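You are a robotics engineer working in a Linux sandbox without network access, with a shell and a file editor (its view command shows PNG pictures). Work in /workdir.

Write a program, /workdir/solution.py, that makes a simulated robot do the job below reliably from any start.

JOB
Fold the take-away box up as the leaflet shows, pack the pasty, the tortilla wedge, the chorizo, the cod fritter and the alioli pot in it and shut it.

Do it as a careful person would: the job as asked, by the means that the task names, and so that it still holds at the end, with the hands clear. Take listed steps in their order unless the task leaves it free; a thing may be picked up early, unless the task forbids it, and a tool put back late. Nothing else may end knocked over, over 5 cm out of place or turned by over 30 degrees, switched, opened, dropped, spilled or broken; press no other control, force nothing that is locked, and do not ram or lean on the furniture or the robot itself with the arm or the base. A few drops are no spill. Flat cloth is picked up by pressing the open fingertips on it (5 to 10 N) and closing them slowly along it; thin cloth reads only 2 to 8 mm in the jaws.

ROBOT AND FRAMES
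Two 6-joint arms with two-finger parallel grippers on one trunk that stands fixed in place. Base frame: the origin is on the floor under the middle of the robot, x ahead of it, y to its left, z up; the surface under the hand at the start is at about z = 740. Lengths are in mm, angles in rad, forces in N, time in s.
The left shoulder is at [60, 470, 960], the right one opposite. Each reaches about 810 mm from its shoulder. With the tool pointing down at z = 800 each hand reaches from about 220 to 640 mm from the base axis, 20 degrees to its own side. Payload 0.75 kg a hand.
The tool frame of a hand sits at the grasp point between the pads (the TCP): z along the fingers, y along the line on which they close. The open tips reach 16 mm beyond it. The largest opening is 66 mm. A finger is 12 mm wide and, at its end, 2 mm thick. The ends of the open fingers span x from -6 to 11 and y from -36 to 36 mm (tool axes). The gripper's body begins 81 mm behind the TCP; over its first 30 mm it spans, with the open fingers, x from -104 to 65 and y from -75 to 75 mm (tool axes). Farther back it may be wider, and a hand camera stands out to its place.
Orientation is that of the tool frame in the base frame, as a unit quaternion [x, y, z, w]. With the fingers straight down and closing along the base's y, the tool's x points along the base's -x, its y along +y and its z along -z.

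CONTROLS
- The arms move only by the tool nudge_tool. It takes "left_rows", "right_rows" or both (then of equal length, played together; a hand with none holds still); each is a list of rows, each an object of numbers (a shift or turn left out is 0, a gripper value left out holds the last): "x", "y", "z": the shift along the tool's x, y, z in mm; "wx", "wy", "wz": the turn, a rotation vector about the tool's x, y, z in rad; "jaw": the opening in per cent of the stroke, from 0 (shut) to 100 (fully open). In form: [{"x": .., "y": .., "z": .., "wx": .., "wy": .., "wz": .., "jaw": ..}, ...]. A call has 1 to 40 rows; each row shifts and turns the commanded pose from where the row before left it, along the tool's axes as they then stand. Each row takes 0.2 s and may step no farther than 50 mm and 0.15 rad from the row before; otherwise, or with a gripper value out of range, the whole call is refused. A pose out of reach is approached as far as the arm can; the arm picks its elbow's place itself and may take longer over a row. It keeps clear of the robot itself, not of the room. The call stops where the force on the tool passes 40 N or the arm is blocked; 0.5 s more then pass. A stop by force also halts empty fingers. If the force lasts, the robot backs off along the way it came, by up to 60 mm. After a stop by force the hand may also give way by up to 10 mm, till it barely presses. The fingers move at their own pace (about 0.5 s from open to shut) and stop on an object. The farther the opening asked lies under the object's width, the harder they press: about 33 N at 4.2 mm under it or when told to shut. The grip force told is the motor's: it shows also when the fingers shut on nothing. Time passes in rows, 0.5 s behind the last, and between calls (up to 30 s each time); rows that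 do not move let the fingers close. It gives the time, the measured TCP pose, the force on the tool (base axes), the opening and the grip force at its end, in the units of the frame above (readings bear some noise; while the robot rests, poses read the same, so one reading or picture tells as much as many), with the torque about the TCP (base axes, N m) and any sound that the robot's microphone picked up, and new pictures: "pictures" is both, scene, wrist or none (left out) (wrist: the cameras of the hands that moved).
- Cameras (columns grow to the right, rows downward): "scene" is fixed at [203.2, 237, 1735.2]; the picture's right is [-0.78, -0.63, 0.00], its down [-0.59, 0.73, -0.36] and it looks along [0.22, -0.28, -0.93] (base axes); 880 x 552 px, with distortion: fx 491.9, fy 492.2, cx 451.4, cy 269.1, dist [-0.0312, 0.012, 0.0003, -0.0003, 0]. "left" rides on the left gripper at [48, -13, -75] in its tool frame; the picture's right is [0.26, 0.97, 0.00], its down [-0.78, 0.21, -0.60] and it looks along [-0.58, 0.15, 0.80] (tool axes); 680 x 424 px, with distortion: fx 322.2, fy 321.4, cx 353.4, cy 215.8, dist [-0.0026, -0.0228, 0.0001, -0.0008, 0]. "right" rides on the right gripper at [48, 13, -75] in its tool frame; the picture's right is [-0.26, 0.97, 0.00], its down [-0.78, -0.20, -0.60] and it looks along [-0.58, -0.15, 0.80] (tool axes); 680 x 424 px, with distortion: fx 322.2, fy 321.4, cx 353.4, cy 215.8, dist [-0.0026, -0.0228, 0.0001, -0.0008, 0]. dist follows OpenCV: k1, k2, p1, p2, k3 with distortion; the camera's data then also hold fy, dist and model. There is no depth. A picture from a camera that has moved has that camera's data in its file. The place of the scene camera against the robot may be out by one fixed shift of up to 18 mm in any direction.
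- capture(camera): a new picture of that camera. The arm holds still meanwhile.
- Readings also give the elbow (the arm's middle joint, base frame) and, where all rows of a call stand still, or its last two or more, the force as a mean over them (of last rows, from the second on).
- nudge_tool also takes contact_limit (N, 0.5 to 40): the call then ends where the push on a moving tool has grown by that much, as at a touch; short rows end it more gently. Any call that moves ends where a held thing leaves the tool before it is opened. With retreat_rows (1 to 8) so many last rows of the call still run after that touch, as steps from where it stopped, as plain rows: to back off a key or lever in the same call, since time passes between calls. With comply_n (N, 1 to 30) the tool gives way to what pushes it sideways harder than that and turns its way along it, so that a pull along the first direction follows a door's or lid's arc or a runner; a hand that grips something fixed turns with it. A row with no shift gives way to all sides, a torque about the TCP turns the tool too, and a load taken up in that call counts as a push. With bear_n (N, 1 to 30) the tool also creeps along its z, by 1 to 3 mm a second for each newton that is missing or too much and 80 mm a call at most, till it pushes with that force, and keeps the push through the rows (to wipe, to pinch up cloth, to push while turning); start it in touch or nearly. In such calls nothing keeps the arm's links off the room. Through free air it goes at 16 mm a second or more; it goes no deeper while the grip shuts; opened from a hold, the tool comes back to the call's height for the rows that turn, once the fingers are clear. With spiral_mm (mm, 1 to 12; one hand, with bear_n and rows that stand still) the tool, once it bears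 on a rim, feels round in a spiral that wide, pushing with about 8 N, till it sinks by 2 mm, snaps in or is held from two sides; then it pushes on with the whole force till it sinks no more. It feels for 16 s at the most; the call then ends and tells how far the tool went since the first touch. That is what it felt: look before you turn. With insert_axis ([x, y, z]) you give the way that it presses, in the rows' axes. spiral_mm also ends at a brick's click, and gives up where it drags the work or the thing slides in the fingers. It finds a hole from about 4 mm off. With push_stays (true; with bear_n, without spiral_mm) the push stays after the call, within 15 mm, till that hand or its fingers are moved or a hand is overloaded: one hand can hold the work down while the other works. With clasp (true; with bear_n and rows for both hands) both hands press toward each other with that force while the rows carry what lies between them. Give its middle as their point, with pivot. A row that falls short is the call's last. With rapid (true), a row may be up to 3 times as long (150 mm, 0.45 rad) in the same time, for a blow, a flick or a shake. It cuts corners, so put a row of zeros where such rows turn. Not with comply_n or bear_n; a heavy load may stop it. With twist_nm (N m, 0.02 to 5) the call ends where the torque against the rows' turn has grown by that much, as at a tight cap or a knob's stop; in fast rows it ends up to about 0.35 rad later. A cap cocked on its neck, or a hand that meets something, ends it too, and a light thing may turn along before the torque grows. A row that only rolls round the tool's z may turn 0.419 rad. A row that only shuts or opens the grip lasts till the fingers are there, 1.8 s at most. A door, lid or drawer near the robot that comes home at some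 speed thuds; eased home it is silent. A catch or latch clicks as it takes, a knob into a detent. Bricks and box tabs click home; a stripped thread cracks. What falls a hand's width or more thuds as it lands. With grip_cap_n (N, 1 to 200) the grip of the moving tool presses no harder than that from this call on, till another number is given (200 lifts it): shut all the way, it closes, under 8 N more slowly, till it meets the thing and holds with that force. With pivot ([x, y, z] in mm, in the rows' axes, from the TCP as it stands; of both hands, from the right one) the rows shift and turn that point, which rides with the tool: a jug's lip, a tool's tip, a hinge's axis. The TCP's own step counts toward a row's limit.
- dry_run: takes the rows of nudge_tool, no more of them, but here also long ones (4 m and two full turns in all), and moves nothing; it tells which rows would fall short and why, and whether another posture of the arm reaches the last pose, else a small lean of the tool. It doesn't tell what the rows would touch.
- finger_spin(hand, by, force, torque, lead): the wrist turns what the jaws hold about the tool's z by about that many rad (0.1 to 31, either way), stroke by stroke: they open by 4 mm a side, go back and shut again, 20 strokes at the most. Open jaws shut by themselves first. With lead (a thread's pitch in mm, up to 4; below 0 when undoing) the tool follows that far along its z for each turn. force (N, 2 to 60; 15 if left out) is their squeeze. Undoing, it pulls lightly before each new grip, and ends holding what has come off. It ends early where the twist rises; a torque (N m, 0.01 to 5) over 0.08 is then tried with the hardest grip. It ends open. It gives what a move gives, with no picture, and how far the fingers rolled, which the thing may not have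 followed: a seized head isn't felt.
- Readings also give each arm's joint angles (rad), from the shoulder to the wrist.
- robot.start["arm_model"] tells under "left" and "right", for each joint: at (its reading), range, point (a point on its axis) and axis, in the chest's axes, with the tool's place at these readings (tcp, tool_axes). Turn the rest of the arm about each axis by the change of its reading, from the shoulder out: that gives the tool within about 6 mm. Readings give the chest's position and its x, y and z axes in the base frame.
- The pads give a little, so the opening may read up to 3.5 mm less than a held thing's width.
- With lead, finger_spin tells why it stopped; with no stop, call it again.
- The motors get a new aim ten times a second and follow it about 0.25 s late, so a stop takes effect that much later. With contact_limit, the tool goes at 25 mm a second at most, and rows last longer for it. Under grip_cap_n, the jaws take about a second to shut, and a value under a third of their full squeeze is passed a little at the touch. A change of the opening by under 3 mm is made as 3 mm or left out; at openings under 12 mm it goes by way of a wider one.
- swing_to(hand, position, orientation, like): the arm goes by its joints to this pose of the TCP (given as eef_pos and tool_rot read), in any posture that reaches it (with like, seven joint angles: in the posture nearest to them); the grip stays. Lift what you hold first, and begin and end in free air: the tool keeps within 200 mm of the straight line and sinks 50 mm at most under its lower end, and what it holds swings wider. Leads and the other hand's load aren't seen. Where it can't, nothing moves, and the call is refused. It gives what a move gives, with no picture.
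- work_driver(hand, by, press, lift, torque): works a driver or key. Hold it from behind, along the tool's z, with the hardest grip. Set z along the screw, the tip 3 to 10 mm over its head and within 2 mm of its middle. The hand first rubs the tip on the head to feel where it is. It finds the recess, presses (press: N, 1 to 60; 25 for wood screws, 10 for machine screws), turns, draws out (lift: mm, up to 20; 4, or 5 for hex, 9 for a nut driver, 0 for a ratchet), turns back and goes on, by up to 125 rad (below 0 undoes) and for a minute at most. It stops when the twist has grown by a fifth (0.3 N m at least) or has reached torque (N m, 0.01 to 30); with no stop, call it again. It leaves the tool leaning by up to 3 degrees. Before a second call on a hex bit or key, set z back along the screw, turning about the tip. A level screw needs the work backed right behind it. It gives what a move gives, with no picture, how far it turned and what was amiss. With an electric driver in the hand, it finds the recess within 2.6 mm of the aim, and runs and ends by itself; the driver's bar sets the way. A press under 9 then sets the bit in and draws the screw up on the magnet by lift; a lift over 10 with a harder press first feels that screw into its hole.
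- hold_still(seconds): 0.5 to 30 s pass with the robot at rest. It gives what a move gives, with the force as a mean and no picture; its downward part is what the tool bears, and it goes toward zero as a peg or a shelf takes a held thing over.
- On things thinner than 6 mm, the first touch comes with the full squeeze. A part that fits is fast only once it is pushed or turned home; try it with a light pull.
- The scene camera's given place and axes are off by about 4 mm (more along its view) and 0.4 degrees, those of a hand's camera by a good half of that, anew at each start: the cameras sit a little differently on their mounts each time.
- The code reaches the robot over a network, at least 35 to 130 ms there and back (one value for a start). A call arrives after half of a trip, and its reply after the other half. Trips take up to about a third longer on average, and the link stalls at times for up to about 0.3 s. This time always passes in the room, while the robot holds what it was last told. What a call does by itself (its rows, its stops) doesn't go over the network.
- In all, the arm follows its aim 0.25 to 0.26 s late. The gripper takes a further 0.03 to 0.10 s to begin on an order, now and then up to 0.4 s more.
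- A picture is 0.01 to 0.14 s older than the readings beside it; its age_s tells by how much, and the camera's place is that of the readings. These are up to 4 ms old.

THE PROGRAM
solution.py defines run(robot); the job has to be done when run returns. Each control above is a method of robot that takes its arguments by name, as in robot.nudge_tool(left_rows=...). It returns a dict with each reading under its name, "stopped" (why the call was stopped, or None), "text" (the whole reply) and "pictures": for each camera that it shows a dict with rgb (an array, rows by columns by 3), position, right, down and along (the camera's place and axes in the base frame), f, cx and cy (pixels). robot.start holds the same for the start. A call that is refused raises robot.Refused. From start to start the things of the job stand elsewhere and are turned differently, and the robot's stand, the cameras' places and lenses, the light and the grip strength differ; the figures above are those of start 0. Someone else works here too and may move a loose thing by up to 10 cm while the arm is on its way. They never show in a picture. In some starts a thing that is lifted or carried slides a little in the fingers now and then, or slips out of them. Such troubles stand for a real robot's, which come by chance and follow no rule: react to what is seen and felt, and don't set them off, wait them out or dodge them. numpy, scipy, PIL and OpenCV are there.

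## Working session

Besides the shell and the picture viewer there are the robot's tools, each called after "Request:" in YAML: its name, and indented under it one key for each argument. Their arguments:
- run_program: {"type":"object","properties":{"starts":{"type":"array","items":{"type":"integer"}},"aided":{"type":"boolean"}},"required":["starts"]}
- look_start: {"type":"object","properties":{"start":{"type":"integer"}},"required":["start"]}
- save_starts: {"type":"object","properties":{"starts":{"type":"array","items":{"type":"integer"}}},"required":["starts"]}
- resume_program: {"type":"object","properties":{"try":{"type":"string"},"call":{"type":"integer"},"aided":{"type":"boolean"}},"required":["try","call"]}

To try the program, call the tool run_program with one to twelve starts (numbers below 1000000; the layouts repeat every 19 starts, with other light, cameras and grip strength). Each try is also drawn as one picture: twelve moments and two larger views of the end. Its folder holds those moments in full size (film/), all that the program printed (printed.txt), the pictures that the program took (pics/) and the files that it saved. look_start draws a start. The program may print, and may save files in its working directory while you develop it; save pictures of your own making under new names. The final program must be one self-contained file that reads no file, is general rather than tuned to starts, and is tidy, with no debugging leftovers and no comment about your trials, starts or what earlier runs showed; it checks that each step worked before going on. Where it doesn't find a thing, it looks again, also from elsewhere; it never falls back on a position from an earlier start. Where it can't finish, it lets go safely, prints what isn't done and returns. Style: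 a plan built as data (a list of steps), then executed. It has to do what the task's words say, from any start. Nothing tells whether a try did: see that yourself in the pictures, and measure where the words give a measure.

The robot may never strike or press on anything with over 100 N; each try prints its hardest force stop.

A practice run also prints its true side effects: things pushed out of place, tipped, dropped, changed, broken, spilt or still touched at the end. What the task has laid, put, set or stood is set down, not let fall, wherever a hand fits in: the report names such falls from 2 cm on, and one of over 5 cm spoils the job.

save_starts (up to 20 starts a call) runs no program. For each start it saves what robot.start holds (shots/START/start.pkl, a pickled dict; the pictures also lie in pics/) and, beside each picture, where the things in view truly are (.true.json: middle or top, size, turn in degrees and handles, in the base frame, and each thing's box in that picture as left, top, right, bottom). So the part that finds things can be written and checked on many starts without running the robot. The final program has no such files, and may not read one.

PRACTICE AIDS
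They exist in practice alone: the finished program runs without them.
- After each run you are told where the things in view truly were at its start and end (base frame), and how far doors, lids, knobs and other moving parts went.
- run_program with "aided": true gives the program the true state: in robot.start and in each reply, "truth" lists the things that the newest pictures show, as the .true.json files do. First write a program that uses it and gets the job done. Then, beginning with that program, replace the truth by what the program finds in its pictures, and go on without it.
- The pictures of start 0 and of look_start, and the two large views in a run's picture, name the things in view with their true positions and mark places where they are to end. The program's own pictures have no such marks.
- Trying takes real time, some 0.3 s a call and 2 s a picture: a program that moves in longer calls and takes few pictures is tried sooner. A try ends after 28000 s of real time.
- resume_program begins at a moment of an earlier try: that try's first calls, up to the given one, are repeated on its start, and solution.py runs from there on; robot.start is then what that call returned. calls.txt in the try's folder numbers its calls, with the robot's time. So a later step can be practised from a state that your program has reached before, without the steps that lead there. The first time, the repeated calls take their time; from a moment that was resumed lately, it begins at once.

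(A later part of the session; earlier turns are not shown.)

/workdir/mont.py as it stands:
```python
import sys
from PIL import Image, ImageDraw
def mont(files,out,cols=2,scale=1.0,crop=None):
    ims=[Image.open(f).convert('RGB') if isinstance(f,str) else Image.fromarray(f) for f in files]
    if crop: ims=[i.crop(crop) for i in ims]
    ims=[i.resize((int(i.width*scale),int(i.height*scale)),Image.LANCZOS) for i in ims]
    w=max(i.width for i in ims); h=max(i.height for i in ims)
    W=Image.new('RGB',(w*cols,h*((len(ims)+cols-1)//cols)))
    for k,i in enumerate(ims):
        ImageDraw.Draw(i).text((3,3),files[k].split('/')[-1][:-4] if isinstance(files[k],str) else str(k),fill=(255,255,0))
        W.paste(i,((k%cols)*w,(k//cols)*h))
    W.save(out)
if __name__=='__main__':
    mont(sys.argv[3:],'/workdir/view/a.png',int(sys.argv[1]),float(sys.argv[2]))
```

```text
truly, parts that move: take-away box right back ear turns from 90 (shut) to 0 (open) degrees: 0 at the start, -8.4 to 145.9 on the way, 86.9 at the end; take-away box right lid wing turns from 90 (shut) to 0 (open) degrees: 0 at the start, 0 to 157.3 on the way, 89.8 at the end; take-away box lid flap turns from 90 (shut) to 0 (open) degrees: 0 at the start, -9.6 to 136.3 on the way, 65.4 at the end; take-away box right side turns from 90 (shut) to 0 (open) degrees: 0 at the start, 0 to 139.9 on the way, 89.7 at the end; take-away box back wall turns from 90 (shut) to 0 (open) degrees: -0 at the start, -0.7 to 90.5 on the way, 51.8 at the end; take-away box lid turns from 90 (shut) to 0 (open) degrees: 0 at the start, 0 to 82.5 on the way, 50.3 at the end; take-away box front wall turns from 90 (shut) to 0 (open) degrees: -0 at the start, -0 to 91 on the way, 89.4 at the end; take-away box wall top turns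 from 90 (shut) to 0 (open) degrees: -0 at the start, -0 to 121.8 on the way, 94.6 at the end
Trying to pack the cod fritter: the cod fritter is no longer under the hand.
Trying to shut the box: the lid stands at 82 degrees.
Trying to shut the box: the flap has caught on the front wall.
Trying to shut the box: the flap has caught on the front wall.
Trying to shut the box: the flap has caught on the front wall.
Gave up, as the flap has caught on the front wall. Not done: shut the box.

start 303: the program ran to its end; ended at 1168 s after 417 calls; force stops 0; side effects: none; picture: runs/100_start303/film.png
truly, at the start (base frame, mm): take-away box middle [491.0, 247.0, 741.0], turned -178.0 degrees; pasty middle [328.0, -255.0, 754.0], turned -86.0 degrees; take-away box inside top [491.0, 246.0, 743.0], turned -178.0 degrees; tortilla wedge middle [390.0, -255.0, 757.0], turned -90.0 degrees; chorizo middle [452.0, -255.0, 756.0], turned -96.0 degrees; cod fritter middle [510.0, -255.0, 758.0], turned -82.0 degrees; alioli pot middle [572.0, -255.0, 759.0], turned -90.0 degrees; black order tray middle [450.0, -255.0, 746.0], turned -90.0 degrees; take-away box right back ear middle [374.0, 119.0, 741.0], turned to 0.0 degrees (shut 90.0, open 0.0); take-away box right lid wing middle [387.0, -5.0, 741.0], turned to 0.0 degrees (shut 90.0, open 0.0); take-away box back wall middle [495.0, 122.0, 741.0], turned to -0.0 degrees (shut 90.0, open 0.0); take-away box right side middle [371.0, 244.0, 741.0], turned to 0.0 degrees (shut 90.0, open 0.0); take-away box lid middle [498.0, 1.0, 741.0], turned to 0.0 degrees (shut 90.0, open 0.0); take-away box lid flap middle [501.0, -115.0, 741.0], turned to 0.0 degrees (shut 90.0, open 0.0); take-away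 box left back ear middle [615.0, 126.0, 741.0], turned to 0.0 degrees (shut 90.0, open 0.0); take-away box left lid wing middle [609.0, 1.0, 741.0], turned to 0.0 degrees (shut 90.0, open 0.0)
truly, at the end (base frame, mm): take-away box middle [372.0, 17.0, 741.0], turned -3.0 degrees; take-away box inside top [372.0, 19.0, 743.0], turned -3.0 degrees; take-away box back wall middle [377.0, 119.0, 766.0], turned to 89.2 degrees (shut 90.0, open 0.0); take-away box lid middle [372.0, 23.0, 786.0], turned to 92.7 degrees (shut 90.0, open 0.0); black order tray middle [448.0, -255.0, 746.0], turned -90.0 degrees; take-away box left lid wing middle [282.0, 24.0, 767.0], turned to 95.8 degrees (shut 90.0, open 0.0); take-away box left side middle [276.0, 21.0, 766.0], turned to 89.4 degrees (shut 90.0, open 0.0); take-away box right lid wing middle [464.0, 16.0, 767.0], turned to 90.6 degrees (shut 90.0, open 0.0); take-away box right side middle [469.0, 12.0, 766.0], turned to 89.4 degrees (shut 90.0, open 0.0); take-away box wall top middle [368.0, -82.0, 790.0], turned to 85.1 degrees (shut 90.0, open 0.0); take-away box inner wall middle [368.0, -78.0, 766.0], turned to 94.0 degrees (shut 90.0, open 0.0); take-away box lid flap middle [368.0, -74.0, 764.0], turned to 87.4 degrees (shut 90.0, open 0.0); take-away box front wall middle [367.0, -85.0, 766.0], turned to 89.4 degrees (shut 90.0, open 0.0)
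truly, parts that move: take-away box right back ear turns from 90 (shut) to 0 (open) degrees: 0 at the start, -6.8 to 148.6 on the way, 89.5 at the end; take-away box right lid wing turns from 90 (shut) to 0 (open) degrees: 0 at the start, 0 to 157.4 on the way, 90.6 at the end; take-away box back wall turns from 90 (shut) to 0 (open) degrees: -0 at the start, -0.8 to 90.5 on the way, 89.2 at the end; take-away box right side turns from 90 (shut) to 0 (open) degrees: 0 at the start, 0 to 139 on the way, 89.4 at the end; take-away box lid turns from 90 (shut) to 0 (open) degrees: 0 at the start, 0 to 92.8 on the way, 92.7 at the end; take-away box lid flap turns from 90 (shut) to 0 (open) degrees: 0 at the start, -9.3 to 135.6 on the way, 87.4 at the end; take-away box left back ear turns from 90 (shut) to 0 (open) degrees: 0 at the start, -1 to 145.8 on the way, 89.5 at the end; take-away box left lid wing turns from 90 (shut) to 0 (open) degrees: 0 at the start, 0 to 162.4 on the way, 95.8 at the end
The box is folded, packed and shut.

start 304: the program ran to its end; ended at 1150 s after 422 calls; force stops 0; side effects: none; picture: runs/100_start304/film.png
truly, at the start (base frame, mm): take-away box middle [458.0, 229.0, 741.0], turned 180.0 degrees; pasty middle [328.0, -305.0, 754.0], turned -86.0 degrees; take-away box inside top [458.0, 227.0, 743.0], turned 180.0 degrees; tortilla wedge middle [390.0, -305.0, 757.0], turned -90.0 degrees; chorizo middle [452.0, -305.0, 756.0], turned -96.0 degrees; cod fritter middle [510.0, -305.0, 758.0], turned -82.0 degrees; alioli pot middle [572.0, -305.0, 759.0], turned -90.0 degrees; take-away box right lid wing middle [347.0, -20.0, 741.0], turned to 0.0 degrees (shut 90.0, open 0.0); take-away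 box right back ear middle [338.0, 104.0, 741.0], turned to 0.0 degrees (shut 90.0, open 0.0); black order tray middle [450.0, -305.0, 746.0], turned -90.0 degrees; take-away box lid flap middle [458.0, -133.0, 741.0], turned to 0.0 degrees (shut 90.0, open 0.0); take-away box lid middle [458.0, -17.0, 741.0], turned to 0.0 degrees (shut 90.0, open 0.0); take-away box back wall middle [458.0, 103.0, 741.0], turned to -0.0 degrees (shut 90.0, open 0.0); take-away box right side middle [338.0, 229.0, 741.0], turned to 0.0 degrees (shut 90.0, open 0.0); take-away box left lid wing middle [569.0, -21.0, 741.0], turned to 0.0 degrees (shut 90.0, open 0.0); take-away box left back ear middle [579.0, 104.0, 741.0], turned to 0.0 degrees (shut 90.0, open 0.0)
truly, at the end (base frame, mm): take-away box middle [370.0, 13.0, 741.0], turned -2.0 degrees; take-away box inside top [370.0, 15.0, 743.0], turned -2.0 degrees; black order tray middle [452.0, -304.0, 746.0], turned -90.0 degrees; take-away box back wall middle [374.0, 116.0, 766.0], turned to 88.7 degrees (shut 90.0, open 0.0); take-away box lid middle [370.0, 20.0, 786.0], turned to 93.3 degrees (shut 90.0, open 0.0); take-away box left lid wing middle [280.0, 20.0, 767.0], turned to 95.2 degrees (shut 90.0, open 0.0); take-away box left side middle [274.0, 17.0, 766.0], turned to 89.4 degrees (shut 90.0, open 0.0); take-away box right lid wing middle [461.0, 13.0, 767.0], turned to 93.6 degrees (shut 90.0, open 0.0); take-away box right side middle [467.0, 10.0, 766.0], turned to 89.4 degrees (shut 90.0, open 0.0); take-away box wall top middle [366.0, -85.0, 790.0], turned to 81.4 degrees (shut 90.0, open 0.0); take-away box inner wall middle [366.0, -81.0, 767.0], turned to 97.7 degrees (shut 90.0, open 0.0); take-away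 box front wall middle [366.0, -88.0, 766.0], turned to 89.5 degrees (shut 90.0, open 0.0); box leaflet middle [738.0, 71.0, 873.0], turned -93.0 degrees
truly, parts that move: take-away box right lid wing turns from 90 (shut) to 0 (open) degrees: 0 at the start, 0 to 158.2 on the way, 93.6 at the end; take-away box right back ear turns from 90 (shut) to 0 (open) degrees: 0 at the start, -8.7 to 150.9 on the way, 89.5 at the end; take-away box lid flap turns from 90 (shut) to 0 (open) degrees: 0 at the start, -8.9 to 136.3 on the way, 86.7 at the end; take-away box lid turns from 90 (shut) to 0 (open) degrees: 0 at the start, 0 to 93.3 on the way, 93.3 at the end; take-away box back wall turns from 90 (shut) to 0 (open) degrees: -0 at the start, -0.5 to 90.5 on the way, 88.7 at the end; take-away box right side turns from 90 (shut) to 0 (open) degrees: 0 at the start, 0 to 140.1 on the way, 89.4 at the end; take-away box left lid wing turns from 90 (shut) to 0 (open) degrees: 0 at the start, 0 to 161.3 on the way, 95.2 at the end; take-away box left back ear turns from 90 (shut) to 0 (open) degrees: 0 at the start, -0.8 to 141.3 on the way, 89.5 at the end
The box is folded, packed and shut.

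start 305: the program ran to its end; ended at 1159 s after 410 calls; force stops 0; side effects: none; picture: runs/100_start305/film.png
truly, at the start (base frame, mm): take-away box middle [506.0, 265.0, 741.0], turned 179.0 degrees; pasty middle [378.0, -255.0, 754.0], turned -86.0 degrees; take-away box inside top [506.0, 263.0, 743.0], turned 179.0 degrees; tortilla wedge middle [440.0, -255.0, 757.0], turned -90.0 degrees; chorizo middle [502.0, -255.0, 756.0], turned -96.0 degrees; cod fritter middle [560.0, -255.0, 758.0], turned -82.0 degrees; alioli pot middle [622.0, -255.0, 759.0], turned -90.0 degrees; take-away box right lid wing middle [391.0, 17.0, 741.0], turned to 0.0 degrees (shut 90.0, open 0.0); take-away box right back ear middle [383.0, 142.0, 741.0], turned to 0.0 degrees (shut 90.0, open 0.0); take-away box lid middle [502.0, 19.0, 741.0], turned to 0.0 degrees (shut 90.0, open 0.0); take-away box back wall middle [504.0, 139.0, 741.0], turned to -0.0 degrees (shut 90.0, open 0.0); take-away box right side middle [385.0, 267.0, 741.0], turned to 0.0 degrees (shut 90.0, open 0.0); take-away box lid flap middle [500.0, -97.0, 741.0], turned to 0.0 degrees (shut 90.0, open 0.0); black order tray middle [500.0, -255.0, 746.0], turned -90.0 degrees; take-away box left lid wing middle [613.0, 13.0, 741.0], turned to 0.0 degrees (shut 90.0, open 0.0); take-away box left back ear middle [624.0, 138.0, 741.0], turned to 0.0 degrees (shut 90.0, open 0.0)
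truly, at the end (base frame, mm): take-away box middle [379.0, 17.0, 741.0], turned -2.0 degrees; take-away box left back ear middle [313.0, 118.0, 766.0], turned to 89.4 degrees (shut 90.0, open 0.0); take-away box lid middle [380.0, 24.0, 790.0], turned to 92.4 degrees (shut 90.0, open 0.0); take-away box left lid wing middle [289.0, 24.0, 771.0], turned to 93.9 degrees (shut 90.0, open 0.0); take-away box left side middle [283.0, 20.0, 766.0], turned to 89.4 degrees (shut 90.0, open 0.0); take-away box back wall middle [383.0, 119.0, 766.0], turned to 87.4 degrees (shut 90.0, open 0.0); black order tray middle [500.0, -255.0, 746.0], turned -90.0 degrees; take-away box wall top middle [376.0, -82.0, 790.0], turned to 81.5 degrees (shut 90.0, open 0.0); take-away box left front ear middle [308.0, -79.0, 766.0], turned to 89.6 degrees (shut 90.0, open 0.0); take-away box right lid wing middle [472.0, 17.0, 771.0], turned to 89.7 degrees (shut 90.0, open 0.0); take-away box lid flap middle [376.0, -74.0, 771.0], turned to 87.2 degrees (shut 90.0, open 0.0); take-away box inner wall middle [376.0, -78.0, 767.0], turned to 97.5 degrees (shut 90.0, open 0.0); take-away box right side middle [476.0, 13.0, 766.0], turned to 89.4 degrees (shut 90.0, open 0.0); take-away box front wall middle [376.0, -85.0, 766.0], turned to 89.5 degrees (shut 90.0, open 0.0); burger press plunger middle [660.0, -670.0, 1042.0], slid to -0.0 (shut 0.0, open 85.0)
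truly, parts that move: take-away box right lid wing turns from 90 (shut) to 0 (open) degrees: 0 at the start, 0 to 156.2 on the way, 89.7 at the end; take-away box right back ear turns from 90 (shut) to 0 (open) degrees: 0 at the start, -7.7 to 145.6 on the way, 89.4 at the end; take-away box lid turns from 90 (shut) to 0 (open) degrees: 0 at the start, 0 to 92.4 on the way, 92.4 at the end; take-away box back wall turns from 90 (shut) to 0 (open) degrees: -0 at the start, -0.3 to 90.5 on the way, 87.4 at the end; take-away box right side turns from 90 (shut) to 0 (open) degrees: 0 at the start, 0 to 139.6 on the way, 89.4 at the end; take-away box lid flap turns from 90 (shut) to 0 (open) degrees: 0 at the start, -10.1 to 136.7 on the way, 87.2 at the end; take-away box left lid wing turns from 90 (shut) to 0 (open) degrees: 0 at the start, 0 to 159.6 on the way, 93.9 at the end; take-away box left back ear turns from 90 (shut) to 0 (open) degrees: 0 at the start, -0.9 to 144.4 on the way, 89.4 at the end
The box is folded, packed and shut.

start 306: the program ran to its end; ended at 1128 s after 418 calls; force stops 0; side effects: none; picture: runs/100_start306/film.png
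truly, at the start (base frame, mm): take-away box middle [540.0, 314.0, 741.0], turned 167.0 degrees; pasty middle [378.0, -205.0, 754.0], turned -86.0 degrees; take-away box inside top [539.0, 313.0, 743.0], turned 167.0 degrees; tortilla wedge middle [440.0, -205.0, 757.0], turned -90.0 degrees; chorizo middle [502.0, -205.0, 756.0], turned -96.0 degrees; cod fritter middle [560.0, -205.0, 758.0], turned -82.0 degrees; alioli pot middle [622.0, -205.0, 759.0], turned -90.0 degrees; take-away box right lid wing middle [375.0, 96.0, 741.0], turned to 0.0 degrees (shut 90.0, open 0.0); take-away box right back ear middle [394.0, 220.0, 741.0], turned to 0.0 degrees (shut 90.0, open 0.0); take-away box lid middle [484.0, 74.0, 741.0], turned to 0.0 degrees (shut 90.0, open 0.0); take-away box lid flap middle [457.0, -39.0, 741.0], turned to 0.0 degrees (shut 90.0, open 0.0); take-away box back wall middle [511.0, 192.0, 741.0], turned to -0.0 degrees (shut 90.0, open 0.0); take-away box left lid wing middle [591.0, 46.0, 741.0], turned to 0.0 degrees (shut 90.0, open 0.0); take-away box right side middle [422.0, 342.0, 741.0], turned to 0.0 degrees (shut 90.0, open 0.0); fork drawer middle [469.0, -803.0, 736.0], slid to 0.0 (shut 0.0, open 352.0); mince ball middle [635.0, -789.0, 893.0], turned -90.0 degrees
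truly, at the end (base frame, mm): take-away box lid middle [379.0, 22.0, 790.0], turned to 92.4 degrees (shut 90.0, open 0.0); take-away box back wall middle [382.0, 118.0, 766.0], turned to 87.4 degrees (shut 90.0, open 0.0); take-away box left lid wing middle [289.0, 22.0, 771.0], turned to 95.0 degrees (shut 90.0, open 0.0); take-away box left side middle [282.0, 18.0, 766.0], turned to 89.4 degrees (shut 90.0, open 0.0); take-away box right lid wing middle [470.0, 16.0, 771.0], turned to 94.6 degrees (shut 90.0, open 0.0); take-away box right side middle [476.0, 12.0, 766.0], turned to 89.4 degrees (shut 90.0, open 0.0); take-away box wall top middle [376.0, -83.0, 790.0], turned to 82.9 degrees (shut 90.0, open 0.0); black order tray middle [499.0, -205.0, 746.0], turned -90.0 degrees; take-away box lid flap middle [376.0, -75.0, 770.0], turned to 87.2 degrees (shut 90.0, open 0.0); take-away box inner wall middle [376.0, -79.0, 767.0], turned to 96.2 degrees (shut 90.0, open 0.0); take-away box front wall middle [376.0, -87.0, 766.0], turned to 89.4 degrees (shut 90.0, open 0.0)
truly, parts that move: take-away box right lid wing turns from 90 (shut) to 0 (open) degrees: 0 at the start, 0 to 160.2 on the way, 94.6 at the end; take-away box right back ear turns from 90 (shut) to 0 (open) degrees: 0 at the start, -8.5 to 155 on the way, 89.4 at the end; take-away box lid turns from 90 (shut) to 0 (open) degrees: 0 at the start, 0 to 92.4 on the way, 92.4 at the end; take-away box lid flap turns from 90 (shut) to 0 (open) degrees: 0 at the start, -8.9 to 135.7 on the way, 87.2 at the end; take-away box back wall turns from 90 (shut) to 0 (open) degrees: -0 at the start, -1.1 to 90.5 on the way, 87.4 at the end; take-away box left lid wing turns from 90 (shut) to 0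 (open) degrees: 0 at the start, 0 to 161 on the way, 95 at the end; take-away box right side turns from 90 (shut) to 0 (open) degrees: 0 at the start, 0 to 140 on the way, 89.4 at the end; fork drawer slides from 0 (shut) to 352 (open) mm: 0 at the start, 0 to 0 on the way, 0 at the end
The box is folded, packed and shut.

start 307: the program ran to its end; ended at 1144 s after 412 calls; force stops 0; side effects: none; picture: runs/100_start307/film.png
truly, at the start (base frame, mm): take-away box middle [505.0, 277.0, 741.0], turned 177.0 degrees; pasty middle [378.0, -255.0, 754.0], turned -86.0 degrees; take-away box inside top [505.0, 275.0, 743.0], turned 177.0 degrees; tortilla wedge middle [440.0, -255.0, 757.0], turned -90.0 degrees; chorizo middle [502.0, -255.0, 756.0], turned -96.0 degrees; cod fritter middle [560.0, -255.0, 758.0], turned -82.0 degrees; alioli pot middle [622.0, -255.0, 759.0], turned -90.0 degrees; take-away box right back ear middle [379.0, 157.0, 741.0], turned to 0.0 degrees (shut 90.0, open 0.0); take-away box right lid wing middle [383.0, 33.0, 741.0], turned to 0.0 degrees (shut 90.0, open 0.0); take-away box back wall middle [499.0, 151.0, 741.0], turned to -0.0 degrees (shut 90.0, open 0.0); take-away box lid middle [494.0, 31.0, 741.0], turned to 0.0 degrees (shut 90.0, open 0.0); take-away box right side middle [384.0, 282.0, 741.0], turned to 0.0 degrees (shut 90.0, open 0.0); take-away box lid flap middle [489.0, -85.0, 741.0], turned to 0.0 degrees (shut 90.0, open 0.0); take-away box left lid wing middle [604.0, 23.0, 741.0], turned to 0.0 degrees (shut 90.0, open 0.0); burger press plunger middle [660.0, -670.0, 1042.0], slid to -0.0 (shut 0.0, open 85.0); take-away box left back ear middle [619.0, 147.0, 741.0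], turned to 0.0 degrees (shut 90.0, open 0.0)
truly, at the end (base frame, mm): take-away box middle [376.0, 12.0, 741.0], turned -2.0 degrees; take-away box inside top [376.0, 13.0, 743.0], turned -2.0 degrees; take-away box back wall middle [381.0, 113.0, 766.0], turned to 89.0 degrees (shut 90.0, open 0.0); take-away box lid middle [376.0, 17.0, 786.0], turned to 92.8 degrees (shut 90.0, open 0.0); take-away box left lid wing middle [286.0, 19.0, 768.0], turned to 94.5 degrees (shut 90.0, open 0.0); black order tray middle [506.0, -254.0, 746.0], turned -90.0 degrees; take-away box left side middle [280.0, 16.0, 766.0], turned to 89.4 degrees (shut 90.0, open 0.0); take-away box right lid wing middle [468.0, 11.0, 767.0], turned to 90.7 degrees (shut 90.0, open 0.0); take-away box right side middle [473.0, 7.0, 766.0], turned to 89.4 degrees (shut 90.0, open 0.0); take-away box wall top middle [372.0, -87.0, 790.0], turned to 81.1 degrees (shut 90.0, open 0.0); take-away box inner wall middle [372.0, -83.0, 767.0], turned to 97.9 degrees (shut 90.0, open 0.0); take-away box lid flap middle [372.0, -79.0, 764.0], turned to 87.2 degrees (shut 90.0, open 0.0); take-away box front wall middle [372.0, -90.0, 766.0], turned to 89.5 degrees (shut 90.0, open 0.0)
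truly, parts that move: take-away box right back ear turns from 90 (shut) to 0 (open) degrees: 0 at the start, -8.2 to 155.3 on the way, 89.5 at the end; take-away box right lid wing turns from 90 (shut) to 0 (open) degrees: 0 at the start, 0 to 158.3 on the way, 90.7 at the end; take-away box back wall turns from 90 (shut) to 0 (open) degrees: -0 at the start, -0.6 to 90.5 on the way, 89 at the end; take-away box lid turns from 90 (shut) to 0 (open) degrees: 0 at the start, 0 to 92.8 on the way, 92.8 at the end; take-away box right side turns from 90 (shut) to 0 (open) degrees: 0 at the start, 0 to 139.8 on the way, 89.4 at the end; take-away box lid flap turns from 90 (shut) to 0 (open) degrees: 0 at the start, -10.2 to 136.3 on the way, 87.2 at the end; take-away box left lid wing turns from 90 (shut) to 0 (open) degrees: 0 at the start, 0 to 160.5 on the way, 94.5 at the end; burger press plunger slides from 0 (shut) to 85 (open) mm: -0 at the start, -0 to -0 on the way, -0 at the end
The box is folded, packed and shut.

start 308: the program ran to its end; ended at 1124 s after 412 calls; force stops 0; side effects: none; picture: runs/100_start308/film.png
truly, at the start (base frame, mm): take-away box middle [473.0, 336.0, 741.0], turned 178.0 degrees; pasty middle [328.0, -205.0, 754.0], turned -86.0 degrees; take-away box inside top [473.0, 334.0, 743.0], turned 178.0 degrees; tortilla wedge middle [390.0, -205.0, 757.0], turned -90.0 degrees; chorizo middle [452.0, -205.0, 756.0], turned -96.0 degrees; cod fritter middle [510.0, -205.0, 758.0], turned -82.0 degrees; alioli pot middle [572.0, -205.0, 759.0], turned -90.0 degrees; take-away box right lid wing middle [351.0, 91.0, 741.0], turned to 0.0 degrees (shut 90.0, open 0.0); take-away box right back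 ear middle [347.0, 216.0, 741.0], turned to 0.0 degrees (shut 90.0, open 0.0); take-away box lid middle [462.0, 90.0, 741.0], turned to 0.0 degrees (shut 90.0, open 0.0); take-away box back wall middle [467.0, 210.0, 741.0], turned to -0.0 degrees (shut 90.0, open 0.0); take-away box right side middle [352.0, 341.0, 741.0], turned to 0.0 degrees (shut 90.0, open 0.0); black order tray middle [450.0, -205.0, 746.0], turned -90.0 degrees; take-away box lid flap middle [457.0, -26.0, 741.0], turned to 0.0 degrees (shut 90.0, open 0.0); take-away box left lid wing middle [573.0, 82.0, 741.0], turned to 0.0 degrees (shut 90.0, open 0.0); take-away box left back ear middle [588.0, 205.0, 741.0], turned to 0.0 degrees (shut 90.0, open 0.0)
truly, at the end (base frame, mm): take-away box inside top [374.0, 21.0, 743.0], turned -1.0 degrees; take-away box back wall middle [376.0, 121.0, 766.0], turned to 89.2 degrees (shut 90.0, open 0.0); take-away box lid middle [374.0, 25.0, 786.0], turned to 92.8 degrees (shut 90.0, open 0.0); take-away box left lid wing middle [283.0, 24.0, 767.0], turned to 91.6 degrees (shut 90.0, open 0.0); take-away box left side middle [277.0, 22.0, 766.0], turned to 89.4 degrees (shut 90.0, open 0.0); take-away box right lid wing middle [465.0, 20.0, 767.0], turned to 94.1 degrees (shut 90.0, open 0.0); black order tray middle [454.0, -205.0, 746.0], turned -90.0 degrees; take-away box right side middle [471.0, 17.0, 766.0], turned to 89.4 degrees (shut 90.0, open 0.0); take-away box wall top middle [372.0, -79.0, 790.0], turned to 84.0 degrees (shut 90.0, open 0.0); take-away box inner wall middle [372.0, -75.0, 767.0], turned to 95.1 degrees (shut 90.0, open 0.0); take-away box front wall middle [372.0, -82.0, 766.0], turned to 89.4 degrees (shut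 90.0, open 0.0); mince ball middle [585.0, -789.0, 893.0], turned -90.0 degrees
truly, parts that move: take-away box right lid wing turns from 90 (shut) to 0 (open) degrees: 0 at the start, 0 to 159.6 on the way, 94.1 at the end; take-away box right back ear turns from 90 (shut) to 0 (open) degrees: 0 at the start, -8.9 to 148 on the way, 89.5 at the end; take-away box lid turns from 90 (shut) to 0 (open) degrees: 0 at the start, 0 to 92.8 on the way, 92.8 at the end; take-away box back wall turns from 90 (shut) to 0 (open) degrees: -0 at the start, -0.1 to 90.5 on the way, 89.2 at the end; take-away box right side turns from 90 (shut) to 0 (open) degrees: 0 at the start, 0 to 140.2 on the way, 89.4 at the end; take-away box lid flap turns from 90 (shut) to 0 (open) degrees: 0 at the start, -9.3 to 136 on the way, 87.3 at the end; take-away box left lid wing turns from 90 (shut) to 0 (open) degrees: 0 at the start, 0 to 159.8 on the way, 91.6 at the end; take-away box left back ear turns from 90 (shut) to 0 (open) degrees: 0 at the start, -0.9 to 146.6 on the way, 89.5 at the end
The box is folded, packed and shut.

start 309: the program ran to its end; ended at 1148 s after 414 calls; force stops 0; side effects: none; picture: runs/100_start309/film.png
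truly, at the start (base frame, mm): take-away box middle [429.0, 267.0, 741.0], turned -179.0 degrees; pasty middle [278.0, -255.0, 754.0], turned -86.0 degrees; take-away box inside top [429.0, 265.0, 743.0], turned -179.0 degrees; tortilla wedge middle [340.0, -255.0, 757.0], turned -90.0 degrees; chorizo middle [402.0, -255.0, 756.0], turned -96.0 degrees; cod fritter middle [460.0, -255.0, 758.0], turned -82.0 degrees; alioli pot middle [522.0, -255.0, 759.0], turned -90.0 degrees; take-away box right back ear middle [311.0, 139.0, 741.0], turned to 0.0 degrees (shut 90.0, open 0.0); take-away box right lid wing middle [323.0, 15.0, 741.0], turned to 0.0 degrees (shut 90.0, open 0.0); take-away box back wall middle [431.0, 141.0, 741.0], turned to -0.0 degrees (shut 90.0, open 0.0); take-away box lid middle [434.0, 21.0, 741.0], turned to 0.0 degrees (shut 90.0, open 0.0); take-away box right side middle [308.0, 265.0, 741.0], turned to 0.0 degrees (shut 90.0, open 0.0); black order tray middle [400.0, -255.0, 746.0], turned -90.0 degrees; take-away box lid flap middle [436.0, -95.0, 741.0], turned to 0.0 degrees (shut 90.0, open 0.0); take-away box left back ear middle [552.0, 144.0, 741.0], turned to 0.0 degrees (shut 90.0, open 0.0); take-away box left lid wing middle [544.0, 19.0, 741.0], turned to 0.0 degrees (shut 90.0, open 0.0)
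truly, at the end (base frame, mm): take-away box middle [380.0, 18.0, 741.0], turned -2.0 degrees; take-away box inside top [380.0, 20.0, 743.0], turned -2.0 degrees; take-away box back wall middle [384.0, 120.0, 766.0], turned to 89.2 degrees (shut 90.0, open 0.0); black order tray middle [399.0, -255.0, 746.0], turned -90.0 degrees; take-away box lid middle [380.0, 24.0, 786.0], turned to 92.7 degrees (shut 90.0, open 0.0); take-away box left lid wing middle [290.0, 25.0, 767.0], turned to 96.8 degrees (shut 90.0, open 0.0); burger press plunger middle [560.0, -670.0, 1042.0], slid to -0.0 (shut 0.0, open 85.0); take-away box left side middle [283.0, 22.0, 766.0], turned to 89.4 degrees (shut 90.0, open 0.0); take-away box right lid wing middle [471.0, 18.0, 767.0], turned to 94.4 degrees (shut 90.0, open 0.0); take-away box right side middle [477.0, 15.0, 766.0], turned to 89.4 degrees (shut 90.0, open 0.0); take-away box wall top middle [376.0, -80.0, 790.0], turned to 83.7 degrees (shut 90.0, open 0.0); take-away box inner wall middle [377.0, -76.0, 767.0], turned to 95.4 degrees (shut 90.0, open 0.0); take-away box lid flap middle [377.0, -72.0, 763.0], turned to 87.4 degrees (shut 90.0, open 0.0); take-away box front wall middle [376.0, -83.0, 766.0], turned to 89.4 degrees (shut 90.0, open 0.0); box leaflet middle [672.0, 129.0, 873.0], turned -91.0 degrees
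truly, parts that move: take-away box right back ear turns from 90 (shut) to 0 (open) degrees: 0 at the start, -7.2 to 148.3 on the way, 89.5 at the end; take-away box right lid wing turns from 90 (shut) to 0 (open) degrees: 0 at the start, -0.1 to 159.4 on the way, 94.4 at the end; take-away box back wall turns from 90 (shut) to 0 (open) degrees: -0 at the start, -0.6 to 90.5 on the way, 89.2 at the end; take-away box lid turns from 90 (shut) to 0 (open) degrees: 0 at the start, 0 to 92.7 on the way, 92.7 at the end; take-away box right side turns from 90 (shut) to 0 (open) degrees: 0 at the start, 0 to 139.3 on the way, 89.4 at the end; take-away box lid flap turns from 90 (shut) to 0 (open) degrees: 0 at the start, -9 to 136.6 on the way, 87.4 at the end; take-away box left back ear turns from 90 (shut) to 0 (open) degrees: 0 at the start, -1 to 145.1 on the way, 89.5 at the end; take-away box left lid wing turns from 90 (shut) to 0 (open) degrees: 0 at the start, 0 to 163.4 on the way, 96.8 at the end
The box is folded, packed and shut.

start 310: the program ran to its end; ended at 1157 s after 415 calls; force stops 0; side effects: none; picture: runs/100_start310/film.png
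truly, at the start (base frame, mm): take-away box middle [506.0, 285.0, 741.0], turned 178.0 degrees; pasty middle [378.0, -255.0, 754.0], turned -86.0 degrees; take-away box inside top [506.0, 284.0, 743.0], turned 178.0 degrees; tortilla wedge middle [440.0, -255.0, 757.0], turned -90.0 degrees; chorizo middle [502.0, -255.0, 756.0], turned -96.0 degrees; cod fritter middle [560.0, -255.0, 758.0], turned -82.0 degrees; alioli pot middle [622.0, -255.0, 759.0], turned -90.0 degrees; take-away box right lid wing middle [387.0, 40.0, 741.0], turned to 0.0 degrees (shut 90.0, open 0.0); take-away box right back ear middle [381.0, 164.0, 741.0], turned to 0.0 degrees (shut 90.0, open 0.0); take-away box lid middle [497.0, 39.0, 741.0], turned to 0.0 degrees (shut 90.0, open 0.0); black order tray middle [500.0, -255.0, 746.0], turned -90.0 degrees; take-away box lid flap middle [494.0, -77.0, 741.0], turned to 0.0 degrees (shut 90.0, open 0.0); take-away box back wall middle [502.0, 160.0, 741.0], turned to -0.0 degrees (shut 90.0, open 0.0); take-away box right side middle [385.0, 289.0, 741.0], turned to 0.0 degrees (shut 90.0, open 0.0)
truly, at the end (base frame, mm): take-away box middle [381.0, 14.0, 741.0], turned -3.0 degrees; take-away box inside top [381.0, 16.0, 743.0], turned -3.0 degrees; take-away box lid middle [381.0, 21.0, 790.0], turned to 92.1 degrees (shut 90.0, open 0.0); take-away box back wall middle [386.0, 117.0, 766.0], turned to 87.3 degrees (shut 90.0, open 0.0); black order tray middle [485.0, -256.0, 746.0], turned -90.0 degrees; take-away box left lid wing middle [291.0, 22.0, 772.0], turned to 96.1 degrees (shut 90.0, open 0.0); take-away box left side middle [284.0, 19.0, 766.0], turned to 89.4 degrees (shut 90.0, open 0.0); take-away box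 right lid wing middle [472.0, 13.0, 772.0], turned to 90.9 degrees (shut 90.0, open 0.0); take-away box right side middle [477.0, 9.0, 766.0], turned to 89.4 degrees (shut 90.0, open 0.0); take-away box wall top middle [376.0, -84.0, 790.0], turned to 81.0 degrees (shut 90.0, open 0.0); take-away box lid flap middle [376.0, -76.0, 772.0], turned to 87.5 degrees (shut 90.0, open 0.0); take-away box inner wall middle [376.0, -81.0, 767.0], turned to 98.0 degrees (shut 90.0, open 0.0); take-away box front wall middle [375.0, -88.0, 766.0], turned to 89.5 degrees (shut 90.0, open 0.0)
truly, parts that move: take-away box right lid wing turns from 90 (shut) to 0 (open) degrees: 0 at the start, 0 to 158.2 on the way, 90.9 at the end; take-away box right back ear turns from 90 (shut) to 0 (open) degrees: 0 at the start, -6.9 to 154.8 on the way, 89.4 at the end; take-away box lid turns from 90 (shut) to 0 (open) degrees: 0 at the start, 0 to 92.1 on the way, 92.1 at the end; take-away box lid flap turns from 90 (shut) to 0 (open) degrees: 0 at the start, -10.1 to 134.7 on the way, 87.5 at the end; take-away box back wall turns from 90 (shut) to 0 (open) degrees: -0 at the start, -0.2 to 90.5 on the way, 87.3 at the end; take-away box right side turns from 90 (shut) to 0 (open) degrees: 0 at the start, 0 to 139.2 on the way, 89.4 at the end; take-away box front wall turns from 90 (shut) to 0 (open) degrees: -0 at the start, -0.1 to 91.2 on the way, 89.5 at the end; take-away box wall top turns from 90 (shut) to 0 (open) degrees: -0 at the start, -0 to 119.8 on the way, 81 at the end
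The box is folded, packed and shut.

start 311: the program ran to its end; ended at 1162 s after 406 calls; force stops 0; side effects: none; picture: runs/100_start311/film.png
truly, at the start (base frame, mm): take-away box middle [505.0, 225.0, 741.0], turned 166.0 degrees; pasty middle [328.0, -305.0, 754.0], turned -86.0 degrees; take-away box inside top [504.0, 224.0, 743.0], turned 166.0 degrees; tortilla wedge middle [390.0, -305.0, 757.0], turned -90.0 degrees; chorizo middle [452.0, -305.0, 756.0], turned -96.0 degrees; cod fritter middle [510.0, -305.0, 758.0], turned -82.0 degrees; alioli pot middle [572.0, -305.0, 759.0], turned -90.0 degrees; black order tray middle [450.0, -305.0, 746.0], turned -90.0 degrees; take-away box right lid wing middle [335.0, 11.0, 741.0], turned to 0.0 degrees (shut 90.0, open 0.0); take-away box right back ear middle [357.0, 134.0, 741.0], turned to 0.0 degrees (shut 90.0, open 0.0); take-away box lid middle [443.0, -13.0, 741.0], turned to 0.0 degrees (shut 90.0, open 0.0); take-away box lid flap middle [414.0, -126.0, 741.0], turned to 0.0 degrees (shut 90.0, open 0.0); take-away box back wall middle [473.0, 103.0, 741.0], turned to -0.0 degrees (shut 90.0, open 0.0); take-away box right side middle [388.0, 255.0, 741.0], turned to 0.0 degrees (shut 90.0, open 0.0); take-away box left lid wing middle [550.0, -44.0, 741.0], turned to 0.0 degrees (shut 90.0, open 0.0); take-away box left back ear middle [590.0, 74.0, 741.0], turned to 0.0 degrees (shut 90.0, open 0.0)
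truly, at the end (base frame, mm): take-away box middle [371.0, 15.0, 741.0], turned -3.0 degrees; take-away box inside top [371.0, 17.0, 743.0], turned -3.0 degrees; black order tray middle [449.0, -305.0, 746.0], turned -90.0 degrees; take-away box back wall middle [376.0, 118.0, 766.0], turned to 87.4 degrees (shut 90.0, open 0.0); take-away box lid middle [371.0, 22.0, 789.0], turned to 92.7 degrees (shut 90.0, open 0.0); take-away box left lid wing middle [280.0, 23.0, 770.0], turned to 91.8 degrees (shut 90.0, open 0.0); take-away box left side middle [274.0, 20.0, 766.0], turned to 89.4 degrees (shut 90.0, open 0.0); take-away box right lid wing middle [463.0, 15.0, 770.0], turned to 89.7 degrees (shut 90.0, open 0.0); take-away box right side middle [468.0, 11.0, 766.0], turned to 89.4 degrees (shut 90.0, open 0.0); take-away box wall top middle [366.0, -83.0, 790.0], turned to 80.6 degrees (shut 90.0, open 0.0); take-away box lid flap middle [367.0, -75.0, 770.0], turned to 86.9 degrees (shut 90.0, open 0.0); take-away box inner wall middle [366.0, -79.0, 767.0], turned to 98.4 degrees (shut 90.0, open 0.0); take-away box front wall middle [366.0, -86.0, 766.0], turned to 89.5 degrees (shut 90.0, open 0.0)
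truly, parts that move: take-away box right lid wing turns from 90 (shut) to 0 (open) degrees: 0 at the start, 0 to 156.3 on the way, 89.7 at the end; take-away box right back ear turns from 90 (shut) to 0 (open) degrees: 0 at the start, -7.9 to 152.4 on the way, 89.4 at the end; take-away box lid turns from 90 (shut) to 0 (open) degrees: 0 at the start, 0 to 92.7 on the way, 92.7 at the end; take-away box lid flap turns from 90 (shut) to 0 (open) degrees: 0 at the start, -10.5 to 136.7 on the way, 86.9 at the end; take-away box back wall turns from 90 (shut) to 0 (open) degrees: -0 at the start, -0.3 to 90.5 on the way, 87.4 at the end; take-away box right side turns from 90 (shut) to 0 (open) degrees: 0 at the start, 0 to 139.7 on the way, 89.4 at the end; take-away box left lid wing turns from 90 (shut) to 0 (open) degrees: 0 at the start, 0 to 159.7 on the way, 91.8 at the end; take-away box left back ear turns from 90 (shut) to 0 (open) degrees: 0 at the start, -1 to 146.5 on the way, 89.4 at the end
The box is folded, packed and shut.
```

```bash
cd /workdir; cat dev/close.py; ls runs/100_start301 runs/100_start301/pics | head -20; ls runs/100_start301/pics | tail -40 | tr '\n' ' '
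```

```text
# ---------------------------------------------------------------- shutting

AJAR = 58  # with the lid bent no farther than this, the flap hangs well above the front wall


def swing_lid(bench):
    """The right hand blocks the front wall; the left pushes the lid over, sliding down it to stand the back wall up.

    The push has to come close to the lid's crease: if that gives first, the wings run into the ears.
    """
    left, right, box = bench.left, bench.right, bench.box

    def block(off, z):
        return Pose(box.place((0, 104 + off, z)), box.R @ hand(-90, 45, -90), gap=0)

    def behind(back, lid, r, dip, gap, push=0, off=0, drag=0):
        shape = box.folded({"back": back, "lid": lid})
        R = box.R @ rx(-rad(dip)) @ axes(EY, -EZ)
        return Pose(shape.place((0, -149.5 - r, -off), "lid"), R, fingertip(-1, gap), gap,
                    shape.frame("lid")[1] @ vec(0, drag, push))

    if box.folds["back"] < 35:
        now = box.folds["back"], box.folds["lid"], 178, 21, 12, 0
        rising = [(30, 36, 150, 12, 12, 1, 0, 1), (34, 37, 70, 16, 24, 2, 0, 2), (45, 36, 15, 29, 24, 3, 0, 3),
                  (68, 34, 12, 32, 28, 5, 0, 2)]
    else:
        now, rising = (box.folds["back"], box.folds["lid"], 12, 32, 28, 0), []
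    keys = [(*now, 14, 0), (*now, 0, 0), *rising, (91, 33, 12, 32, 33, 7, 0, 1), (91, 35, 45, 34, OPEN, 7, 0, 0),
            (91, 48, 45, 42, OPEN, 6, 0, 2), (91, AJAR, 45, 49, OPEN, 6, 0, 1)]
    start = behind(*keys[0])
    bench.approach(right, block(30, 70))
    bench.line(right, [block(12, 27), block(2, 27)], step=15); say('stop', right)
    bench.travel(left, start._replace(point=start.point - 50 * box.R[:, 1]), box)
    bench.line(left, [start]); say('under')
    for a, b in zip(keys, keys[1:]):
        bench.line(left, sweep(behind, [a, b], (4, 2, 10, 5, 8, 2, 4, 2)), loose=True); say(str(b))
    bench.line(left, [astride_rear(box, AJAR)] * 2, loose=True); say('astride')
    bench.line(right, [block(40, 70)])


def astride_rear(box, lid, forward=0):
    """One finger on the back wall and one on the half-shut lid."""
    shape = box.folded({"back": 90, "lid": lid})
    top, wall = shape.place((0, -194.5, 0), "lid"), shape.place((0, -130, 0), "back")
    gap = np.linalg.norm(top - wall) + 0.8
    return Pose(wall, axes(np.cross(top - wall, box.R[:, 0]), wall - top), fingertip(1, gap), gap,
                forward * box.R[:, 1] - 6 * EZ)


def shut(bench):
    """With the left hand astride the rear, the right one bends the flap in behind the front wall and presses the lid home."""
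    left, right, box = bench.left, bench.right, bench.box

    def astride_flap(lid, flap, off=0, wide=0, down=0, back=0):
        shape = box.folded({"back": 90, "lid": lid, "flap": flap})
        top, face = shape.place((0, -302.5, 0), "lid"), shape.place((0, -369.5, -wide), "flap")
        gap = min(np.linalg.norm(face - top) + 0.8, OPEN)
        R = axes(np.cross(face - top, box.R[:, 0]), top - face)
        return Pose(top - off * R[:, 2], R, fingertip(1, gap), gap, -down * EZ - back * box.R[:, 1])

    def on_lid(lid, down):
        top = box.folded({"back": 90, "lid": lid}).place((0, -302.5, 0), "lid")
        return Pose(top, box.R @ hand(-90, 4, -90), fingertip(1, OPEN), OPEN, -down * EZ)

    swing_lid(bench)
    bend = np.clip(box.folds["flap"], 45, 76)
    keys = [(62, bend, 42, 10, 0, 0), (65, bend, 0, 10, 0, 0), (69, 76, 0, 4, 1, 0), (71, 110, 0, 0, 2, 5),
            (78, 110, 0, 0, 2, 5), (81.5, 106, 0, 0, 2, 5)]
    rear = [(AJAR, 0), (AJAR, 0), (AJAR, 0), (60, 5), (65, 5), (66, 5)]
    bench.travel(right, astride_flap(*keys[0]), box.folded({"back": 90, "lid": 62}))
    for k in range(len(keys) - 1):
        poses = sweep(astride_flap, keys[k:k + 2], (2, 5, 10, 5, 2, 2))
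        backing = [astride_rear(box, *values) for values in np.linspace(*rear[k:k + 2], len(poses) + 1)[1:]]
        bench.together({right: poses, left: backing}, loose=True); say(str(keys[k + 1]), right)
        if right.shortfall() > 13:
            raise Trouble("the flap has caught on the front wall")
    bench.together({right: [on_lid(82, 3)], left: [astride_rear(box, 66)]}, loose=True); say('open', right)
    for lid, down in ((85, 4), (90, 4), (90, 15)):
        bench.line(right, [on_lid(lid, down)], step=4, loose=True); say(str((lid, down)), right)
    for arm in (left, right):
        here = Pose(*arm.pose(arm.aim), np.zeros(3))
        bench.line(arm, [here.drawn_back(length) for length in (0, 10, 90)], step=15); say('off', arm)
    bench.box = box.folded({"back": 89, "lid": 92, "flap": 87})
    park(bench, right)
runs/100_start301:
calls.txt
film
film.png
pics
printed.txt
solution.py

runs/100_start301/pics:
000_left.json
000_left.png
000_right.json
000_right.png
000_scene.json
000_scene.png
003_scene.json
003_scene.png
006_left.json
006_left.png
010_left.json
404_right.json 404_right.png 413_right.json 413_right.png 415_right.json 415_right.png 419_left.json 419_left.png 419_scene.json 419_scene.png 420_right.json 420_right.png 422_right.json 422_right.png 431_right.json 431_right.png 434_scene.json 434_scene.png 465_left.json 465_left.png 465_scene.json 465_scene.png 477_left.json 477_left.png 477_scene.json 477_scene.png 479_scene.json 479_scene.png 504_left.json 504_left.png 504_scene.json 504_scene.png 507_scene.json 507_scene.png 532_left.json 532_left.png 532_scene.json 532_scene.png 535_scene.json 535_scene.png 
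```

View /workdir/runs/100_start301/film.png

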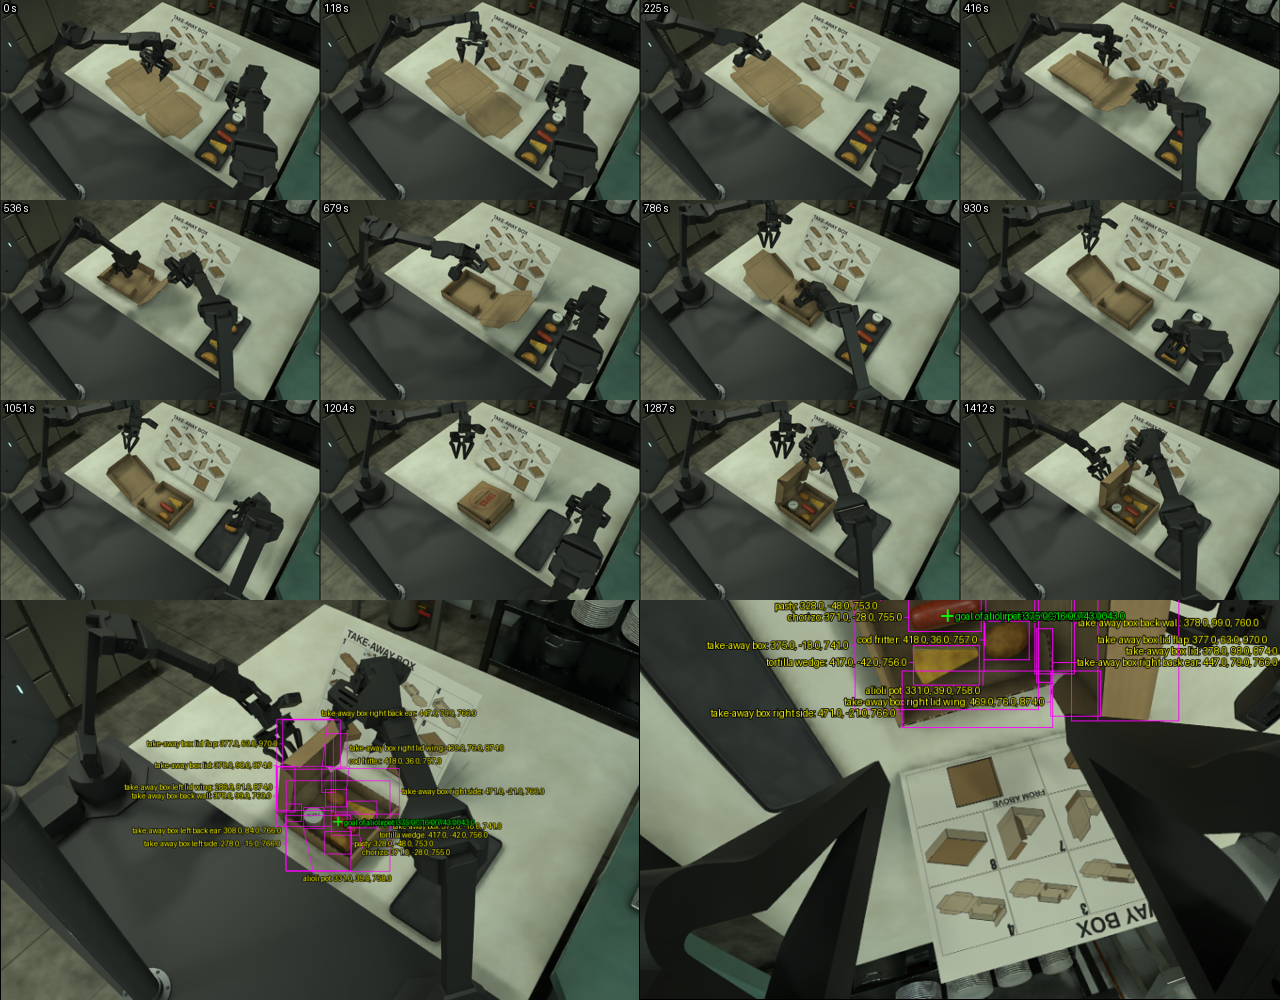

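```bash
cd /workdir; ls runs/100_start302/pics | grep png | tail -16 | tr '\n' ' '; sed -n '436,480p' runs/100_start301/calls.txt | cut -c1-150; cat dev/mont.py
```

```text
431_scene.png 432_right.png 434_right.png 443_right.png 445_scene.png 476_left.png 476_scene.png 488_left.png 488_scene.png 490_scene.png 515_left.png 515_scene.png 518_scene.png 543_left.png 543_scene.png 546_scene.png 436 1212.7 s nudge_tool
437 1213.7 s nudge_tool
438 1215.0 s nudge_tool
439 1216.6 s nudge_tool
440 1218.2 s nudge_tool
441 1220.7 s nudge_tool
442 1221.5 s nudge_tool
443 1229.1 s nudge_tool
444 1229.2 s capture
445 1230.9 s nudge_tool
446 1238.1 s nudge_tool
447 1239.3 s nudge_tool
448 1240.8 s nudge_tool
449 1246.5 s nudge_tool
450 1248.1 s nudge_tool
451 1250.2 s nudge_tool
452 1252.0 s nudge_tool
453 1253.2 s nudge_tool
454 1254.5 s nudge_tool
455 1262.6 s nudge_tool
456 1264.9 s nudge_tool
457 1266.5 s nudge_tool
458 1267.6 s nudge_tool
459 1268.6 s nudge_tool
460 1269.8 s nudge_tool
461 1271.5 s nudge_tool
462 1273.2 s nudge_tool
463 1275.0 s nudge_tool
464 1276.0 s nudge_tool
465 1277.2 s nudge_tool
466 1278.9 s nudge_tool
467 1280.5 s nudge_tool
468 1286.2 s nudge_tool
469 1287.1 s nudge_tool
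470 1296.3 s nudge_tool
471 1297.7 s nudge_tool
472 1297.8 s capture
473 1299.5 s nudge_tool
474 1306.9 s nudge_tool
475 1308.1 s nudge_tool
476 1309.5 s nudge_tool
477 1312.7 s nudge_tool
478 1314.3 s nudge_tool
479 1316.4 s nudge_tool
480 1318.2 s nudge_tool
import sys,cv2,numpy as np
run,scale,cols=sys.argv[1],float(sys.argv[2]),int(sys.argv[3]); ims=[]
for n in sys.argv[4:]:
    im=cv2.imread(f'/workdir/runs/{run}/pics/{n}.png'); im=cv2.resize(im,(int(680*scale),int(424*scale)),interpolation=cv2.INTER_AREA); cv2.putText(im,n,(5,20),0,.6,(0,255,255),2); ims.append(im)
while len(ims)%cols: ims.append(ims[0]*0)
cv2.imwrite('/tmp/a.png',np.vstack([np.hstack(ims[i:i+cols]) for i in range(0,len(ims),cols)]))
```

```bash
cd /workdir; ls runs/100_start301/pics | grep png | tail -22 | tr '\n' ' '; python3 - <<'E'
import cv2,numpy as np
def get(r,n):
    im=cv2.imread(f'runs/{r}/pics/{n}.png'); 
    if 'scene' in n:
        h=im.shape
    im=cv2.resize(im,(680,424)); cv2.putText(im,r[-3:]+n,(5,20),0,.6,(0,255,255),2); return im
cv2.imwrite('/tmp/a.png',np.vstack([np.hstack([get('100_start301','465_left'),get('100_start301','465_scene')]),np.hstack([get('100_start302','476_left'),get('100_start302','476_scene')])]))
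E
```

```text
401_scene.png 402_right.png 404_right.png 413_right.png 415_right.png 419_left.png 419_scene.png 420_right.png 422_right.png 431_right.png 434_scene.png 465_left.png 465_scene.png 477_left.png 477_scene.png 479_scene.png 504_left.png 504_scene.png 507_scene.png 532_left.png 532_scene.png 535_scene.png 
```

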